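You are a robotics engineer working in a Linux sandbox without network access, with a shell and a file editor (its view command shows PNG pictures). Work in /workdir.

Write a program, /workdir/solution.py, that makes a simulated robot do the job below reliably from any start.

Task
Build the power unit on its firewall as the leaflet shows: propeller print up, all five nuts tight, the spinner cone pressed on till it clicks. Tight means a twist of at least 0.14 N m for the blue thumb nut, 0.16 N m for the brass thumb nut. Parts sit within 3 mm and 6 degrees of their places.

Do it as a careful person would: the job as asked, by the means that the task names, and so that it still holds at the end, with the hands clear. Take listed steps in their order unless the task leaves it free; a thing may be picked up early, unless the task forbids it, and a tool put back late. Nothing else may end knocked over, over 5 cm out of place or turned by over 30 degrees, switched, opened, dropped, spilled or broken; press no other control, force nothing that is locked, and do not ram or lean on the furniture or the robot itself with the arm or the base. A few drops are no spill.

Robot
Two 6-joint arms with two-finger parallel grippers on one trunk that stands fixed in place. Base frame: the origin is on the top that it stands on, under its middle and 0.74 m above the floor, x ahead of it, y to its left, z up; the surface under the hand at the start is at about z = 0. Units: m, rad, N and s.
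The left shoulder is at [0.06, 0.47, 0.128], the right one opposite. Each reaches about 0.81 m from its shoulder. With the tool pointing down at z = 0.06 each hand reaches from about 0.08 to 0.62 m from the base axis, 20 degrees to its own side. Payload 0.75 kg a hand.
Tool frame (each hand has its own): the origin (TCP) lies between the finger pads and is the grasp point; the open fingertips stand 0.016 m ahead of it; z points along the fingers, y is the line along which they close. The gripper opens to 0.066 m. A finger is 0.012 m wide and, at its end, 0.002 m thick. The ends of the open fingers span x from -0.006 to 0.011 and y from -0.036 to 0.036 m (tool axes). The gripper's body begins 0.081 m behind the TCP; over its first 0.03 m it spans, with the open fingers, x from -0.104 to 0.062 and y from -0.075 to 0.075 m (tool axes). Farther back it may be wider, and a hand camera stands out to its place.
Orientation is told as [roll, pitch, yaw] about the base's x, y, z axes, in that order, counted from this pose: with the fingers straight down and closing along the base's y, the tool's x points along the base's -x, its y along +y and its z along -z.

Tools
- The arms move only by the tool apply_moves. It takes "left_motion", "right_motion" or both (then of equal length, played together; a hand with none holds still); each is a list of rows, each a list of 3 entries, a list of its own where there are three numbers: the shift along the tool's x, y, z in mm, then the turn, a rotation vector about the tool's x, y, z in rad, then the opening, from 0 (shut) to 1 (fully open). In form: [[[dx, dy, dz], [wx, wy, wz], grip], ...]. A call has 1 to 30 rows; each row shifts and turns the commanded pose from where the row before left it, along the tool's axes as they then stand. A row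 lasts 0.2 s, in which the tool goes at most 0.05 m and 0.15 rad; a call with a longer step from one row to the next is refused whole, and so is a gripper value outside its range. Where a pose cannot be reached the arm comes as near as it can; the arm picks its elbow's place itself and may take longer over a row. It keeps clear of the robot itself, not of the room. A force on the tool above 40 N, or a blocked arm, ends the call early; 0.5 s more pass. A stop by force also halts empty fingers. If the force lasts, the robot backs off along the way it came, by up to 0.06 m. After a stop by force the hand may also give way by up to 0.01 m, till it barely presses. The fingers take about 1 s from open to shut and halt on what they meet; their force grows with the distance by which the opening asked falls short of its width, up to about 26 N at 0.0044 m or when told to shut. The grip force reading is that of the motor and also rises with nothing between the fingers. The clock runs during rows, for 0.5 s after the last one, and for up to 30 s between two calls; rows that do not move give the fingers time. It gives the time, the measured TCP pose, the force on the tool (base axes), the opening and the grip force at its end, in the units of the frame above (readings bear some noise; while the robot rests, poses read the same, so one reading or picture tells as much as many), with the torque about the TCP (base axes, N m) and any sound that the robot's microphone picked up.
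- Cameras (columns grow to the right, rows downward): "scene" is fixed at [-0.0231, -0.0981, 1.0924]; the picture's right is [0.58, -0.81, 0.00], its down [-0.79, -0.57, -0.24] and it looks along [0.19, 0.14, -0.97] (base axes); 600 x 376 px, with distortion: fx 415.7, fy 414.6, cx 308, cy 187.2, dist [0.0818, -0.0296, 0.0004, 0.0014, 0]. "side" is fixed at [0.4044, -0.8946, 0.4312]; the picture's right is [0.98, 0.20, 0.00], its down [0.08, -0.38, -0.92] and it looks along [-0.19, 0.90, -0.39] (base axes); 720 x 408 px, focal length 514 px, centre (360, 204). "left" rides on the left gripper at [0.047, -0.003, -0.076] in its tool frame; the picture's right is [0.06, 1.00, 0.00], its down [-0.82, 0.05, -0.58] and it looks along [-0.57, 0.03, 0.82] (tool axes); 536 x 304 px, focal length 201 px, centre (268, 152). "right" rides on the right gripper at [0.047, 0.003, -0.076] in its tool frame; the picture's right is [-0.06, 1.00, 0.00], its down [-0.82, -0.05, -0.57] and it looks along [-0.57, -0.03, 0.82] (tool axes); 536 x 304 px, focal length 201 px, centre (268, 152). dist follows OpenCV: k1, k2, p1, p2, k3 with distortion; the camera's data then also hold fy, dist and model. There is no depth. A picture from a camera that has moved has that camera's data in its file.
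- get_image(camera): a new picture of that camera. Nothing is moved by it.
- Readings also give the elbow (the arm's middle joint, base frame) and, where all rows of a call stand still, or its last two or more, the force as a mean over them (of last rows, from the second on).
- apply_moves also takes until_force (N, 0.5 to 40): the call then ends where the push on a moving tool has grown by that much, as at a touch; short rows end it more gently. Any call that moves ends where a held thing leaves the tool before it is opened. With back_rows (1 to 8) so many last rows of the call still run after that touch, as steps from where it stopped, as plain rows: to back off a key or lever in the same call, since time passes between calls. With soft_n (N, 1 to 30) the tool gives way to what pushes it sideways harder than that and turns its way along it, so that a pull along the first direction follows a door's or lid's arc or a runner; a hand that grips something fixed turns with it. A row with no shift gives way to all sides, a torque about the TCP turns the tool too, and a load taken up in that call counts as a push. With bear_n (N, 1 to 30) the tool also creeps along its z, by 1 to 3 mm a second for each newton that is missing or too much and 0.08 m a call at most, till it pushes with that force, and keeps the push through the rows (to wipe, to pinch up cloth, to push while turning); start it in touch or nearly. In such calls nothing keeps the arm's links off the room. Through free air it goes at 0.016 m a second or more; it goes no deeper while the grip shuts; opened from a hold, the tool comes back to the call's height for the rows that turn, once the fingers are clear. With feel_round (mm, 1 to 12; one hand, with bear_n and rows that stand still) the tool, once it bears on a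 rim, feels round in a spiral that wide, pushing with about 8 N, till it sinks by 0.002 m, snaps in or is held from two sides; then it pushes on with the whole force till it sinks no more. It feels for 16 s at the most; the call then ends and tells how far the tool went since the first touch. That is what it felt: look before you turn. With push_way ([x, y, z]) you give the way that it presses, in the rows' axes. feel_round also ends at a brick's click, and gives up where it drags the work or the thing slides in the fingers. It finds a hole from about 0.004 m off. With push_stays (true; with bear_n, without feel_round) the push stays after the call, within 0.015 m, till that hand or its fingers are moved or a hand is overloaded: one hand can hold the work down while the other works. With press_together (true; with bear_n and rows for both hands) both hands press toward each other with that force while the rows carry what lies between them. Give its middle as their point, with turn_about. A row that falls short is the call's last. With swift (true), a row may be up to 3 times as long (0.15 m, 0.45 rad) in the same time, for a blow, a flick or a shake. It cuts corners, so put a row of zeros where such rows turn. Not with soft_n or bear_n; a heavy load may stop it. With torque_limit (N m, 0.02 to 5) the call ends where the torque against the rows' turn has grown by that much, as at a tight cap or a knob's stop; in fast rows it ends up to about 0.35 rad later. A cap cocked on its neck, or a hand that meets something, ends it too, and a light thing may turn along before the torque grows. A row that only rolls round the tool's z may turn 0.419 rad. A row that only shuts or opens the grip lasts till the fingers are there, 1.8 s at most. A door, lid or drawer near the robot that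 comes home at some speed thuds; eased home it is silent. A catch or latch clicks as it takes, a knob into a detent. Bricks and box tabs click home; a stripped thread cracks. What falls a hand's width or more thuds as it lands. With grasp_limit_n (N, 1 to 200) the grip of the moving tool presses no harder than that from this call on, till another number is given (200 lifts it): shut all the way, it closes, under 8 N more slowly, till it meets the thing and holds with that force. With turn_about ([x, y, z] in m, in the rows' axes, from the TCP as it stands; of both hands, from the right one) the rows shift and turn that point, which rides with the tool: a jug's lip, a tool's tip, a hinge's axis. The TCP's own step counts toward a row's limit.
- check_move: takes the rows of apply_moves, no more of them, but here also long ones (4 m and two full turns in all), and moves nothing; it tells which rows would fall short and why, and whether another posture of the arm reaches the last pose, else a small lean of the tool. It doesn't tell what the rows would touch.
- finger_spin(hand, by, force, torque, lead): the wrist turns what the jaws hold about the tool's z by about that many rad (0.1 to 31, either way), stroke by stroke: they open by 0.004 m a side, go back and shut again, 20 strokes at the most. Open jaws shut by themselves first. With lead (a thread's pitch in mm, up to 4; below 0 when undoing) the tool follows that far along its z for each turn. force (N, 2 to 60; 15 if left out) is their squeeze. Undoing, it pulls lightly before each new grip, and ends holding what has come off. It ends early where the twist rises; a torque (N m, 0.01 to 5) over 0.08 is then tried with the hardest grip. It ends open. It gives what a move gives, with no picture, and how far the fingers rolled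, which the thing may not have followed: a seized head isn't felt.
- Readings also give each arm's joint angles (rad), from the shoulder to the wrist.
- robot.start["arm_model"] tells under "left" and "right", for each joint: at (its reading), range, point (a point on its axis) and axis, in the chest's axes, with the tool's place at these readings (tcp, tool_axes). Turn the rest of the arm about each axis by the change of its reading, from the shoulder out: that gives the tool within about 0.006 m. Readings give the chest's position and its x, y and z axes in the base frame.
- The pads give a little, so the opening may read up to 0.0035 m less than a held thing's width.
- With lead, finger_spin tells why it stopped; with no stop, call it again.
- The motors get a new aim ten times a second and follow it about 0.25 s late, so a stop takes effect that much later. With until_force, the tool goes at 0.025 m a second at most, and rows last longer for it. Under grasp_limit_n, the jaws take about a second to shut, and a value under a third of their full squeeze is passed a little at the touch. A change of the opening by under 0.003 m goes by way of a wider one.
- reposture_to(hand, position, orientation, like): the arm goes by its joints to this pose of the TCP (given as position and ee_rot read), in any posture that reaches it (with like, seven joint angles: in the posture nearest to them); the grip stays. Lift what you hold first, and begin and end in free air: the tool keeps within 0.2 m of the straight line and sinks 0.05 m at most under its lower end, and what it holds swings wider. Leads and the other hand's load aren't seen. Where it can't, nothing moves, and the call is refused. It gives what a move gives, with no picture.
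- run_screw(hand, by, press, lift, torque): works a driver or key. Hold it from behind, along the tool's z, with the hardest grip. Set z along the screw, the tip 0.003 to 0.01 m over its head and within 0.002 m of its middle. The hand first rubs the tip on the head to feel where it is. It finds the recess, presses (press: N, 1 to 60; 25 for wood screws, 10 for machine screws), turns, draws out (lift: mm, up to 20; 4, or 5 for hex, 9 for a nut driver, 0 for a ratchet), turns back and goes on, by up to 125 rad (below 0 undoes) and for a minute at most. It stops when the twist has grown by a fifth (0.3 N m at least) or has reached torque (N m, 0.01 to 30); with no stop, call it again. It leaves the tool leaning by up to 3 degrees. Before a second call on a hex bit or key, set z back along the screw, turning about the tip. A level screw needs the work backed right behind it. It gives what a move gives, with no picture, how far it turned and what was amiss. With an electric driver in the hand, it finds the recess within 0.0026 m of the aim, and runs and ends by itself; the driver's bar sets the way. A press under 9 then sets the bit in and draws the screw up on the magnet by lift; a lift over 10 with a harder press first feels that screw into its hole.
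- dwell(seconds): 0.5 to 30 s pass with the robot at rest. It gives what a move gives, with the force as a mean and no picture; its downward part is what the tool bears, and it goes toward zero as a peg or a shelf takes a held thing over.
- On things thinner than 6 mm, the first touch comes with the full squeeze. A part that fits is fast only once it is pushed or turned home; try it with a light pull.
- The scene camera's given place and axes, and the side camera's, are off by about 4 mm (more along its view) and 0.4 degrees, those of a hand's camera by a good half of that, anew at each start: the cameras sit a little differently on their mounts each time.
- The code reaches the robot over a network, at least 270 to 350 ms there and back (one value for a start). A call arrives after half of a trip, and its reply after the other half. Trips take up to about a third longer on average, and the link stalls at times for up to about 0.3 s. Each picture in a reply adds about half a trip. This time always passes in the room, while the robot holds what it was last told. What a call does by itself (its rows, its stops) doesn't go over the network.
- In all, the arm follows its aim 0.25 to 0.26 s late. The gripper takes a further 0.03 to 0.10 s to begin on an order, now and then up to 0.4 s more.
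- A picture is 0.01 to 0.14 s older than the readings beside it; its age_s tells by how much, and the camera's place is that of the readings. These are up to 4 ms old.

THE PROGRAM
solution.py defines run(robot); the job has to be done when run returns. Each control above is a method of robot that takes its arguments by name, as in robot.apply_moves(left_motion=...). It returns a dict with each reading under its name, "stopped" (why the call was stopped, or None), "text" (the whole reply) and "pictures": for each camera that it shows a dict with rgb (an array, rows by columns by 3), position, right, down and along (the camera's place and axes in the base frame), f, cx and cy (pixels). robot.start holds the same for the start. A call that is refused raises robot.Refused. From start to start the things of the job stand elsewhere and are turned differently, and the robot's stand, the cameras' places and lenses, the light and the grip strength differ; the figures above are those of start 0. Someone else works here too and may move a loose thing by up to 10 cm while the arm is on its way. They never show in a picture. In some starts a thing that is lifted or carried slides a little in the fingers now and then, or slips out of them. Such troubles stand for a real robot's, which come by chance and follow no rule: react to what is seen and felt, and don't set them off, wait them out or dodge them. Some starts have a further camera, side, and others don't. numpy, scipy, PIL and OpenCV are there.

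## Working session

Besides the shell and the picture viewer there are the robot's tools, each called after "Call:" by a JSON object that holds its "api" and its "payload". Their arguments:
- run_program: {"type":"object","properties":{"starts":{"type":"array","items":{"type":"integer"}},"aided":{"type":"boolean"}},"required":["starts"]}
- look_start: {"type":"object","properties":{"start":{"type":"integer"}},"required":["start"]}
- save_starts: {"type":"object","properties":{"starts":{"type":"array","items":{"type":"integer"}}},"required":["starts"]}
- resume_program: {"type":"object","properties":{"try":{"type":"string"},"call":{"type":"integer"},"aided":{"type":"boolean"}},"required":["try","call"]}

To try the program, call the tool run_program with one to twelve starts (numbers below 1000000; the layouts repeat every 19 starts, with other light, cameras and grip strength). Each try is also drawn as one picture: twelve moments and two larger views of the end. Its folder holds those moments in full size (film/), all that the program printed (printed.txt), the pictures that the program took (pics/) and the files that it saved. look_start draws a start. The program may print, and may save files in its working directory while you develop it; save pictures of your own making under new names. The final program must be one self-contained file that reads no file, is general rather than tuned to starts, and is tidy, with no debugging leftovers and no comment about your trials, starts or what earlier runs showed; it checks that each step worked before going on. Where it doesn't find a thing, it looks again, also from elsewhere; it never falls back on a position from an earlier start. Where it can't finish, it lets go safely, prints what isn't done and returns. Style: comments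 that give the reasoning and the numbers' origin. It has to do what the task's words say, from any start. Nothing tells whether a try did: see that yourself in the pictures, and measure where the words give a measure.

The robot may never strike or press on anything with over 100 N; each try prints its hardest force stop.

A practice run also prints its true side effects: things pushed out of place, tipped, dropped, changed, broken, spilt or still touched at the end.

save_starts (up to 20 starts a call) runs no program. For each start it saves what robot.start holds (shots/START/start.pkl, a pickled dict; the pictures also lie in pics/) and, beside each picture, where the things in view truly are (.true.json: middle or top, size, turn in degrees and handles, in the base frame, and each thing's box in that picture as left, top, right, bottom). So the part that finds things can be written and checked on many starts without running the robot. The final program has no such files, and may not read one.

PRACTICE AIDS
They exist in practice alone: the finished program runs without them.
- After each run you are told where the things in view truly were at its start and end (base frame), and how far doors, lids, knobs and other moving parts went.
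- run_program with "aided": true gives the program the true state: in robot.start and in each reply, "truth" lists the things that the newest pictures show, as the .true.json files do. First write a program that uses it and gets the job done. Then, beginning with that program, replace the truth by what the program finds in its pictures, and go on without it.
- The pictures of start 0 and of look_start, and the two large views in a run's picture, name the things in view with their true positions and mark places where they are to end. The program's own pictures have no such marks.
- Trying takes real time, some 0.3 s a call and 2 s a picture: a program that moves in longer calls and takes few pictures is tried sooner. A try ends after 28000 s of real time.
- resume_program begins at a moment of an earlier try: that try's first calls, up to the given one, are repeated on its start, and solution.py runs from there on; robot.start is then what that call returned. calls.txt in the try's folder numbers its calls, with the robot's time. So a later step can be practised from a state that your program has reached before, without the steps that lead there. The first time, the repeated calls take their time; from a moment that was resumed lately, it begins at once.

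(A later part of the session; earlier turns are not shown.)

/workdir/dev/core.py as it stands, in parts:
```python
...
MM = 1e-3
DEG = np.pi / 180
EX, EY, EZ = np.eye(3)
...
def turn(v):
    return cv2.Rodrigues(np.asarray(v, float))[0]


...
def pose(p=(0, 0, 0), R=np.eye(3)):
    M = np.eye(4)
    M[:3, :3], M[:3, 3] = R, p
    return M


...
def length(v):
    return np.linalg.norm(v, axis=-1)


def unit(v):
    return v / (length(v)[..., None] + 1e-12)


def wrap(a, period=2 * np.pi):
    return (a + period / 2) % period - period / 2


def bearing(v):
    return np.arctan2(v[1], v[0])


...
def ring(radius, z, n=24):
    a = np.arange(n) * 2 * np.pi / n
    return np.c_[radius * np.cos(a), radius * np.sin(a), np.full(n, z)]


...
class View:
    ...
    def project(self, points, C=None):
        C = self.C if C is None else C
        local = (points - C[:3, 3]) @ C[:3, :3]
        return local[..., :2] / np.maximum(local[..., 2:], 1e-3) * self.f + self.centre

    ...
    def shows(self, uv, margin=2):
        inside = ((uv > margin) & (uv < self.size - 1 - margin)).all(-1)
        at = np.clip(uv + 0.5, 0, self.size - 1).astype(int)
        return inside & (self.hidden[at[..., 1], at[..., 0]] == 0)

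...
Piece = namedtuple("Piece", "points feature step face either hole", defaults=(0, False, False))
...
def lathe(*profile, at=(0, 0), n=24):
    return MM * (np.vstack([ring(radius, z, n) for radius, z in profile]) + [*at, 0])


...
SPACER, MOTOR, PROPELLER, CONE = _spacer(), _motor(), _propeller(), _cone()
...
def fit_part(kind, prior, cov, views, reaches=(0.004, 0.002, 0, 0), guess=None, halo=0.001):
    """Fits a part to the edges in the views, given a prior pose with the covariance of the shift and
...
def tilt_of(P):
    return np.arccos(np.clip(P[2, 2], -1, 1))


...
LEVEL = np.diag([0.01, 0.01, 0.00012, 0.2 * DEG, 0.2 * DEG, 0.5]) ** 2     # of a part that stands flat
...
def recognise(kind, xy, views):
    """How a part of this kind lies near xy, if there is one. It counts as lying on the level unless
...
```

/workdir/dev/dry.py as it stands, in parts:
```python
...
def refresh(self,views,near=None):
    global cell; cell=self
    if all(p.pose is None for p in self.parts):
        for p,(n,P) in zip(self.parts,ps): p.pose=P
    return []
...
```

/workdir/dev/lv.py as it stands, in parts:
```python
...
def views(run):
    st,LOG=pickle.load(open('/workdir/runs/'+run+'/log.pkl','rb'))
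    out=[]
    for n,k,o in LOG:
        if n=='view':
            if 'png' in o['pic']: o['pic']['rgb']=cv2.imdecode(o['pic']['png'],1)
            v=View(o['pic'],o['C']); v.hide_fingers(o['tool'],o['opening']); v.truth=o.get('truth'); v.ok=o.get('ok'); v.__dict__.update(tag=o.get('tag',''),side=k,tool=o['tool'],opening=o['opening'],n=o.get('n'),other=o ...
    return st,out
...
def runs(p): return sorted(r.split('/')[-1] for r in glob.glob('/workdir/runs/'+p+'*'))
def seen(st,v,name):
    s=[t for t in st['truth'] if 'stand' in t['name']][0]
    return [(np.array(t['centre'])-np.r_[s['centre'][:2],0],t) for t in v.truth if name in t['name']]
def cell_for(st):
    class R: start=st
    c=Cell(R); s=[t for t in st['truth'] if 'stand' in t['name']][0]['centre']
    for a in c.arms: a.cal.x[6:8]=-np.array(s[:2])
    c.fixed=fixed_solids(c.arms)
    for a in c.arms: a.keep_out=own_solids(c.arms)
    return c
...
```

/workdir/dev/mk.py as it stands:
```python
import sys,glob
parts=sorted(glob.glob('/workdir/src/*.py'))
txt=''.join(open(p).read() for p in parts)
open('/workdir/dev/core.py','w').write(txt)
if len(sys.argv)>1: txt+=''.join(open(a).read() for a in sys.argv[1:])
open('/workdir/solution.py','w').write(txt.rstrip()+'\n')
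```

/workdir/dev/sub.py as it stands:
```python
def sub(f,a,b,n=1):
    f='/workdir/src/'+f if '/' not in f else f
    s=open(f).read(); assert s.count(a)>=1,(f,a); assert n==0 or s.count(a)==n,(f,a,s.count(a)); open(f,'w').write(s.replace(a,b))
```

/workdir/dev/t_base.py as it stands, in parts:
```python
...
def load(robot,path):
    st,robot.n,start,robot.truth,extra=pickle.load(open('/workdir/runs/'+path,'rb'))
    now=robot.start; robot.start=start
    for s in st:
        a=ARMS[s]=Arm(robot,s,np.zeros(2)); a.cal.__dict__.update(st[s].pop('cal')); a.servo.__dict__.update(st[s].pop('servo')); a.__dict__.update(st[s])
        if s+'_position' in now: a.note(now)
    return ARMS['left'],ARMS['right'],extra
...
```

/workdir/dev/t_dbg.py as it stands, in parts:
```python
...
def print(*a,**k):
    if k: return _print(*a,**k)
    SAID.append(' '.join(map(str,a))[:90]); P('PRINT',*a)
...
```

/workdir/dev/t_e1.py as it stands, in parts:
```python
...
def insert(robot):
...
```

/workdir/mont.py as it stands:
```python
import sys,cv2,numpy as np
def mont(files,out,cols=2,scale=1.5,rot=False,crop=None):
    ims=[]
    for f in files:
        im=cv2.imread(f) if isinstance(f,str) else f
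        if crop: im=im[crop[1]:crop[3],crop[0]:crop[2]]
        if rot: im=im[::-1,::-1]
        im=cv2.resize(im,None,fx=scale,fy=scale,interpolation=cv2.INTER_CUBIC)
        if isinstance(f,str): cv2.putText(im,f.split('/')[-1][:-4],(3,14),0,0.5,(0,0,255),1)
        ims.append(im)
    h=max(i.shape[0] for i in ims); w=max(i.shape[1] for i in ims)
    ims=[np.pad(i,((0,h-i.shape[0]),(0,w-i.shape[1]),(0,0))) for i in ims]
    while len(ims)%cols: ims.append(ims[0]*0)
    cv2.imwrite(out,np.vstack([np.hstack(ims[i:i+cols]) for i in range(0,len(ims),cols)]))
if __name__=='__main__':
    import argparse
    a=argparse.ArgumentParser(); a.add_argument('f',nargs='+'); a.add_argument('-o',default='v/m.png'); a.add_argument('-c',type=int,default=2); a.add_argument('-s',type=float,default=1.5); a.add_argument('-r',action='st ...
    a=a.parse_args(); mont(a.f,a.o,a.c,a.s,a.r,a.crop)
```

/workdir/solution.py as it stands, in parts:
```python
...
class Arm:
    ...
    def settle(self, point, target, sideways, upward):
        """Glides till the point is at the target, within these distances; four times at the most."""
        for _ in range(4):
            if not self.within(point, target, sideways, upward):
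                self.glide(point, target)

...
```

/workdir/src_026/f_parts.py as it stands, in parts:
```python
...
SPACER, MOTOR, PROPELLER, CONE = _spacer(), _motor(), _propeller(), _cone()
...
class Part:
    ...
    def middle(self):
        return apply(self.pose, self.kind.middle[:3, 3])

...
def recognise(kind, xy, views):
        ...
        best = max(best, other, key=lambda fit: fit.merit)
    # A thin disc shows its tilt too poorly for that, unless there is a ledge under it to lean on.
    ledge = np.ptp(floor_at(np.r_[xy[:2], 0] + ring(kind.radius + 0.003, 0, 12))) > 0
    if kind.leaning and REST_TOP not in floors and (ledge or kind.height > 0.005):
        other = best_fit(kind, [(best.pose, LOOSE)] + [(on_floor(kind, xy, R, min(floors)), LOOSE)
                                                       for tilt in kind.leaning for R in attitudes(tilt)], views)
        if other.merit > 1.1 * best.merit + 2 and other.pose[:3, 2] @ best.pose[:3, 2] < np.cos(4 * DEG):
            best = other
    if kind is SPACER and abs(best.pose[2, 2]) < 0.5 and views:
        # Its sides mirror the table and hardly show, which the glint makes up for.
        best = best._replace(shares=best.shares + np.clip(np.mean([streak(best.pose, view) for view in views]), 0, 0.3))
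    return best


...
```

View /workdir/v/u1.png

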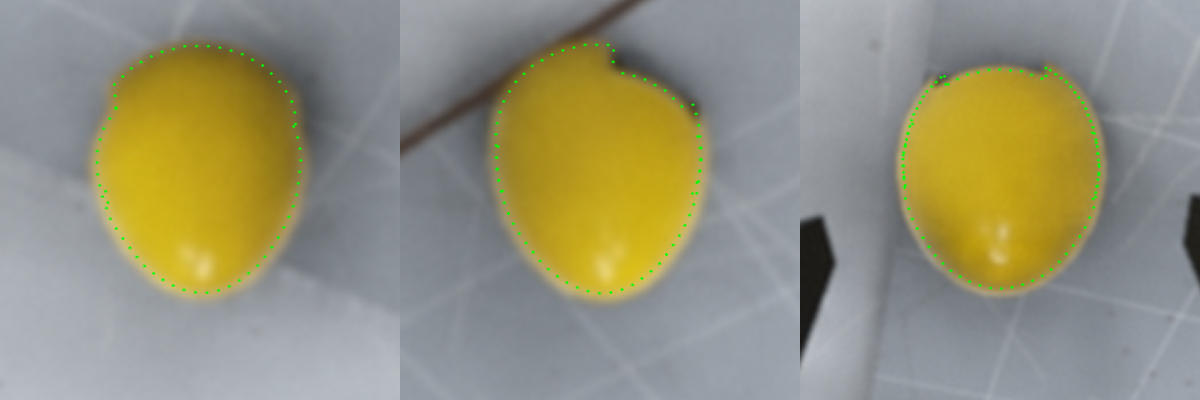

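```bash
cd /workdir && cat > dev/u6.py <<'E'
from lv import *
import os
out=[]
for r in runs('013')+runs('014')+runs('015')+runs('018')+runs('020')+runs('023'):
    if not os.path.exists('/workdir/runs/'+r+'/log.pkl'): continue
    try: st,W=views(r)
    except Exception as e: continue
    # close views of an upright, loose cone, grouped by its true pose
    groups={}
    for v in W:
        if not v.truth: continue
        for p,t in seen(st,v,'cone'):
            if t.get('tilt',0)==0 and p[2]<0.05 and length(p-v.C[:3,3])<0.25 and v.shows(v.project(p+ring(0.02,0,6))).all():
                groups.setdefault((tuple(p.round(3)),t['yaw']),[]).append(v)
    for (p,yaw),vs in groups.items():
        if len(vs)>=2:
            for v in vs: v.truth=None
            out.append((r,np.array(p),yaw,vs[-4:]))
    ends=[t['yaw'] for v in W[-3:] if v.truth for p,t in seen(st,v,'cone') if p[2]>0.13]
    print(r,[(k[1],[v.tag for v in vs[-4:]]) for k,vs in groups.items()],ends[-1:])
pickle.dump(out,open('/workdir/v/cones.pkl','wb'))
E
cd dev && timeout 570 python3 u6.py | cut -c1-200
```

```text
013_start19 [] []
013_start21 [] []
013_start22 [(-127.0, ['survey 0', 'spinner cone 0', 'spinner cone 1'])] []
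013_start23 [(-158.0, ['survey 0', 'spinner cone 0', 'spinner cone 1'])] []
013_start24 [] []
013_start25 [(1.0, ['spinner cone 1', 'propeller washer 1', 'spinner backplate 0', 'spinner backplate 1'])] []
013_start26 [(-151.0, ['cal', 'survey 1', 'spinner cone 0', 'spinner cone 1'])] []
013_start27 [(-13.0, ['survey 1', 'spinner cone 0', 'spinner cone 1'])] []
013_start28 [] []
013_start29 [] []
013_start30 [(-77.0, ['survey 0', 'spinner cone 0', 'spinner cone 1'])] []
013_start31 [(-85.0, ['survey 0', 'survey 1', 'spinner cone 0', 'spinner cone 1'])] []
014_start20 [(-2.0, ['survey 0', 'spinner backplate 0', 'spinner cone 0', 'spinner cone 1'])] []
014_start32 [] []
014_start33 [(-60.0, ['survey 0', 'survey 1', 'spinner cone 0', 'spinner cone 1'])] []
014_start34 [(168.0, ['propeller washer 1', 'spinner cone 0', 'spinner cone 1', 'wooden propeller 1'])] []
014_start35 [] []
014_start36 [(-73.0, ['survey 1', 'survey 1', 'spinner cone 0', 'spinner cone 1'])] []
014_start37 [(111.0, ['survey 1', 'survey 1', 'spinner cone 0', 'spinner cone 1'])] []
015_start76 [(137.0, ['visit', 'visit', 'take'])] [90.0]
015_start77 [(-2.0, ['visit'])] []
015_start80 [(-158.0, ['visit', 'visit'])] []
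015_start81 [(87.0, ['visit', 'visit', 'take'])] [89.0]
015_start82 [(1.0, ['visit', 'visit'])] []
015_start85 [] []
015_start86 [(-19.0, ['visit', 'visit', 'take'])] [-90.0]
015_start88 [(-86.0, ['visit']), (-85.0, ['visit', 'visit', 'take'])] [86.0]
015_start89 [] []
015_start90 [(-60.0, ['visit'])] []
015_start91 [(168.0, ['visit', 'take', 'visit', 'visit'])] []
015_start92 [(-50.0, ['visit', 'visit', 'take'])] [89.0]
018_start100 [(72.0, ['visit', 'visit', 'take'])] [90.0]
018_start102 [(-151.0, ['calibrate', 'calibrate', 'visit'])] []
018_start103 [(-13.0, ['visit', 'visit', 'take'])] [-91.0]
018_start106 [(-77.0, ['visit', 'visit', 'visit', 'take'])] [90.0]
018_start107 [(-85.0, ['visit', 'visit', 'visit', 'take'])] [90.0]
018_start108 [(-19.0, ['visit', 'visit', 'take'])] [-90.0]
018_start112 [(-73.0, ['visit', 'visit', 'visit', 'take'])] [-90.0]
018_start113 [(111.0, ['visit', 'visit', 'visit', 'take'])] [-88.0]
018_start95 [(134.0, ['visit', 'visit', 'take'])] [90.0]
018_start97 [(-43.0, ['visit', 'visit', 'take'])] [91.0]
018_start98 [(-127.0, ['visit'])] []
018_start99 [(-158.0, ['take', 'visit', 'visit', 'take'])] [-90.0]
020_start115 [(-2.0, ['visit', 'visit', 'visit', 'take'])] [-92.0]
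020_start117 [(-127.0, ['visit', 'visit', 'visit', 'take'])] [91.0]
020_start119 [(71.0, ['visit', 'visit', 'take'])] [91.0]
020_start120 [(1.0, ['visit', 'visit', 'visit', 'take'])] [92.0]
020_start121 [(-151.0, ['visit', 'visit', 'visit', 'take'])] [90.0]
020_start123 [(-90.0, ['visit', 'visit', 'take'])] [-90.0]
020_start124 [(14.0, ['visit', 'visit', 'take'])] [93.0]
020_start128 [(-60.0, ['visit', 'visit', 'visit', 'take'])] [-91.0]
020_start129 [(168.0, ['visit', 'visit', 'visit', 'take']), (150.0, ['visit', 'visit', 'take'])] [90.0]
020_start130 [(-52.0, ['visit', 'visit', 'take'])] [86.0]
020_start134 [(-2.0, ['visit'])] []
020_start140 [(-151.0, ['visit', 'visit', 'visit', 'take'])] [87.0]
023_start130 [(-52.0, ['visit', 'visit', 'take'])] [88.0]
023_start134 [(-2.0, ['visit', 'visit', 'visit', 'visit'])] []
023_start140 [(-151.0, ['visit', 'visit', 'visit', 'take'])] [89.0]
023_start205 [(168.0, ['visit', 'visit', 'visit', 'take']), (150.0, ['visit', 'visit', 'take'])] [89.0]
```

```bash
cd /workdir && cat > dev/u7.py <<'E'
from lv import *
import core
D=pickle.load(open('/workdir/v/cones.pkl','rb'))
def cone(half,top=12,r0=24.4,r1=23.5):
    profile = [(r0, 0), (r1, top), (21.6, 22), (18.7, 30), (15.3, 38), (11.2, 45), (6.7, 51), (1.5, 54)]
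    skirt = MM * np.array([[r * np.sin(a), r * np.cos(a), z] for r, z in profile[:2] for a in np.linspace(-1, 1, 9) * np.arccos(half / r)])
    pieces = [Piece(lathe(*profile[1:]), "yellow", 0.25)]+[Piece(skirt * [1, side, 1], "yellow", 0.25) for side in (1, -1)]
    return replace(CONE,pieces=pieces)
S=[]
for r,p,yaw,vs in D:
    vs=[v for v in vs if v.tag in('visit','spinner cone 0','spinner cone 1')][-2:]
    if len(vs)<2: continue
    f=recognise(CONE,p,vs)
    if tilt_of(f.pose)>3*DEG: print(r,'tilted'); continue
    S.append((r,p,yaw,vs,f.pose))
    print(r,'err %.1f'%(wrap(bearing(f.pose[:3,0])-yaw*DEG,np.pi)/DEG),'sides',[round(wrap(bearing(v.C[:3,3]-p)-yaw*DEG,np.pi)/DEG) for v in vs],[round(np.arcsin(unit(v.C[:3,3]-p)[2])/DEG) for v in vs])
pickle.dump(S,open('/workdir/v/cones2.pkl','wb'))
for half in (11,11.5,12,12.5,13):
  for halo in (0.001,0.7):
    K=cone(half); e=[];m=0
    for r,p,yaw,vs,P in S:
        f=fit_part(K,P,LEVEL,vs,(0.002,0,0,0),halo=halo); e.append(wrap(bearing(f.pose[:3,0])-yaw*DEG,np.pi)/DEG); m+=f.merit
    e=np.array(e); print(half,halo,'rms %.2f max %.1f merit %.0f'%(np.sqrt((e**2).mean()),abs(e).max(),m))
E
cd dev && timeout 570 python3 u7.py | cut -c1-200
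```

```text
013_start22 err -0.0 sides [-84, 7] [58, 58]
013_start23 err 0.5 sides [68, -22] [58, 58]
013_start26 err -0.1 sides [-28, 62] [58, 58]
013_start27 err 1.4 sides [-19, 72] [58, 58]
013_start30 err 0.4 sides [-73, 17] [58, 57]
013_start31 err 0.2 sides [25, -65] [57, 58]
014_start20 err 0.6 sides [-28, 63] [58, 58]
014_start33 err 0.7 sides [-60, 30] [58, 58]
014_start34 err 0.1 sides [72, -19] [58, 58]
014_start36 err -0.2 sides [-46, 14] [58, 57]
014_start37 err 0.7 sides [9, -82] [58, 58]
015_start76 err -0.1 sides [12, -75] [60, 59]
015_start80 err 4.2 sides [-5, -77] [67, 63]
015_start81 err 1.4 sides [-60, 27] [61, 58]
015_start82 err -0.4 sides [80, 83] [56, 83]
015_start86 err -6.1 sides [-39, 49] [59, 58]
015_start88 err -0.2 sides [25, -65] [57, 58]
015_start91 err 4.2 sides [-68, -8] [76, 39]
015_start92 err 0.7 sides [22, -74] [61, 60]
018_start100 err 0.5 sides [-42, 45] [60, 59]
018_start103 err 0.8 sides [72, -17] [59, 58]
018_start106 err 0.5 sides [-73, 17] [58, 58]
018_start107 err -0.8 sides [-34, 55] [58, 58]
018_start108 err -0.8 sides [20, -76] [61, 59]
018_start112 err 0.1 sides [-48, 13] [59, 58]
018_start113 err -1.1 sides [-20, 69] [58, 58]
018_start95 err 0.8 sides [15, -70] [60, 59]
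018_start97 err 0.6 sides [45, -46] [58, 58]
018_start99 err 0.2 sides [-81, 38] [58, 58]
020_start115 err 1.6 sides [-28, 63] [58, 58]
020_start117 err -1.2 sides [7, -83] [58, 58]
020_start119 err -1.4 sides [-40, 46] [59, 59]
020_start120 err -0.5 sides [-31, 60] [58, 58]
020_start121 err -0.6 sides [32, -59] [57, 58]
020_start123 err -0.4 sides [89, 0] [58, 58]
020_start124 err -2.1 sides [75, -14] [59, 59]
020_start128 err 1.1 sides [60, -30] [58, 58]
020_start129 err 0.4 sides [72, -19] [58, 57]
020_start129 err 0.7 sides [-60, 30] [58, 58]
020_start130 err 1.6 sides [25, -73] [61, 60]
020_start140 err -0.3 sides [31, -59] [58, 58]
023_start130 err -1.0 sides [24, -71] [60, 59]
023_start134 err -0.1 sides [-61, 68] [70, 70]
023_start140 err 0.1 sides [31, -60] [58, 58]
023_start205 err 0.5 sides [71, -17] [57, 57]
023_start205 err 0.8 sides [-60, 29] [58, 58]
11 0.001 rms 1.85 max 3.9 merit 3774
11 0.7 rms 1.89 max 3.4 merit 3835
11.5 0.001 rms 1.22 max 2.7 merit 3788
11.5 0.7 rms 1.18 max 2.7 merit 3860
12 0.001 rms 1.03 max 4.0 merit 3791
12 0.7 rms 0.89 max 2.5 merit 3862
12.5 0.001 rms 1.28 max 3.8 merit 3771
12.5 0.7 rms 1.02 max 3.4 merit 3845
13 0.001 rms 2.27 max 6.5 merit 3730
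13 0.7 rms 1.89 max 5.3 merit 3807
```

```bash
cd /workdir && cat > dev/u8.py <<'E'
from lv import *
S=pickle.load(open('/workdir/v/cones2.pkl','rb'))
V,stand=pickle.load(open('/workdir/v/u232.pkl','rb')); D={v.n:v for v in V}
p=np.array([0.324-0.327,-0.427+0.01,0.04]); vs=[D[947],D[949]]
S.append(('232',p,-158,vs,recognise(CONE,p,vs).pose))
for name,angles,reaches in [('one',[0],(0.002,0,0,0)),('one long',[0],(0.002,0.002,0,0,0,0)),('three',[-5,0,5],(0.002,0,0,0)),('five',[-6,-3,0,3,6],(0.002,0,0,0))]:
    e=[];dp=[]
    for r,p,yaw,vs,P in S:
        f=max((fit_part(CONE,P@pose(R=turn(a*DEG*EZ)),LEVEL,vs,reaches,halo=0.7) for a in angles),key=lambda f:f.merit)
        e.append(wrap(bearing(f.pose[:3,0])-yaw*DEG,np.pi)/DEG); dp.append((length((f.pose[:3,3]-p)[:2]),length((P[:3,3]-p)[:2])))
    e=np.array(e); print(name,'rms %.2f max %.1f last %.1f'%(np.sqrt((e**2).mean()),abs(e).max(),e[-1]),np.mean(dp,0)/MM,np.sort(abs(e))[-5:])
E
cd dev && timeout 570 python3 u8.py | cut -c1-200
```

```text
one rms 0.93 max 2.5 last -1.9 [0.42 0.42] [1.65 1.78 1.94 2.36 2.46]
one long rms 0.86 max 2.4 last -1.5 [0.42 0.42] [1.45 1.55 1.64 1.8  2.38]
three rms 1.00 max 2.9 last -2.9 [0.42 0.42] [1.41 1.65 1.75 1.9  2.91]
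five rms 0.98 max 2.6 last -2.6 [0.42 0.42] [1.65 1.87 2.04 2.1  2.58]
```

```bash
cd /workdir && python3 - <<'E'
import sys; sys.path.insert(0,'dev')
from sub import sub
sub('f_parts.py','''    if kind is SPACER and abs(best.pose[2, 2]) < 0.5 and views:''','''    if kind is CONE and tilt_of(best.pose) < 3 * DEG:
        # Its turn shows only in the slot's short edges, and takes more rounds to settle.
        best = best._replace(pose=fit_part(kind, best.pose, LEVEL, views, (0.002, 0.002, 0, 0, 0, 0), halo=0.7).pose)
    if kind is SPACER and abs(best.pose[2, 2]) < 0.5 and views:''')
E
python3 dev/mk.py; awk 'length>120' solution.py; (timeout 500 python3 dev/dry.py 16 & timeout 500 python3 dev/dry.py 5; wait); cat > dev/u9.py <<'E'
from lv import *
A,B=pickle.load(open('/workdir/v/u225.pkl','rb'))
st=pickle.load(open('/workdir/shots/16/start.pkl','rb'))
import json
st['truth']=json.load(open('/workdir/shots/16/pics/000_scene.true.json'))['things']
c=cell_for(st)
W=[v for v in A if v.n<=92][2:]
print(len(W),[v.n for v in W][-3:])
h=c.refresh(W); print([(p.kind.name,None if p.pose is None else p.middle.round(3)) for p in c.parts]); print('hints',[(p.kind.name,p.middle.round(3)) for p in h])
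h=c.refresh([v for v in B if 890<v.n<=930]); print('hints',[(p.kind.name,p.middle.round(3)) for p in h])
E
cd dev; timeout 300 python3 u9.py
```

```text
The power unit is built.
16 time 1479 calls 681 pics 121 cpu 20 ['space 311', 'motor 373', 'blue  998', 'backp 1041', 'prope 1141', 'washe 1235', 'brass 1389', 'cone 1475']
The power unit is built.
5 time 1557 calls 707 pics 129 cpu 22 ['space 406', 'motor 464', 'blue  1069', 'backp 1110', 'prope 1209', 'washe 1306', 'brass 1465', 'cone 1553']
30 [86, 88, 91]
[('motor', array([0.14, 0.28, 0.05])), ('cone', None), ('propeller', array([ 0.07, -0.26,  0.03])), ('blue nut', array([-0.07,  0.28,  0.02])), ('blue nut', array([-0.15,  0.27,  0.02])), ('blue nut', array([0.16, 0.4 , 0.01])), ('blue nut', array([-0.13,  0.2 ,  0.02])), ('backplate', array([-0.11, -0.15,  0.02])), ('brass nut', array([-0.01, -0.2 ,  0.02])), ('washer', array([-0.11, -0.23,  0.02])), ('spacer', array([-0.02,  0.44,  0.03])), ('spacer', array([-0.21,  0.11,  0.01])), ('spacer', array([-0.2 , -0.2 ,  0.01])), ('spacer', array([-0.2 , -0.02,  0.01]))]
hints []
hints [('cone', array([ 0.06, -0.56,  0.02]))]
```

```bash
cd /workdir && python3 dev/mk.py && cp solution.py sol_028.py && rm -rf src_028 && cp -r src src_028
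```

```text
(no output)
```

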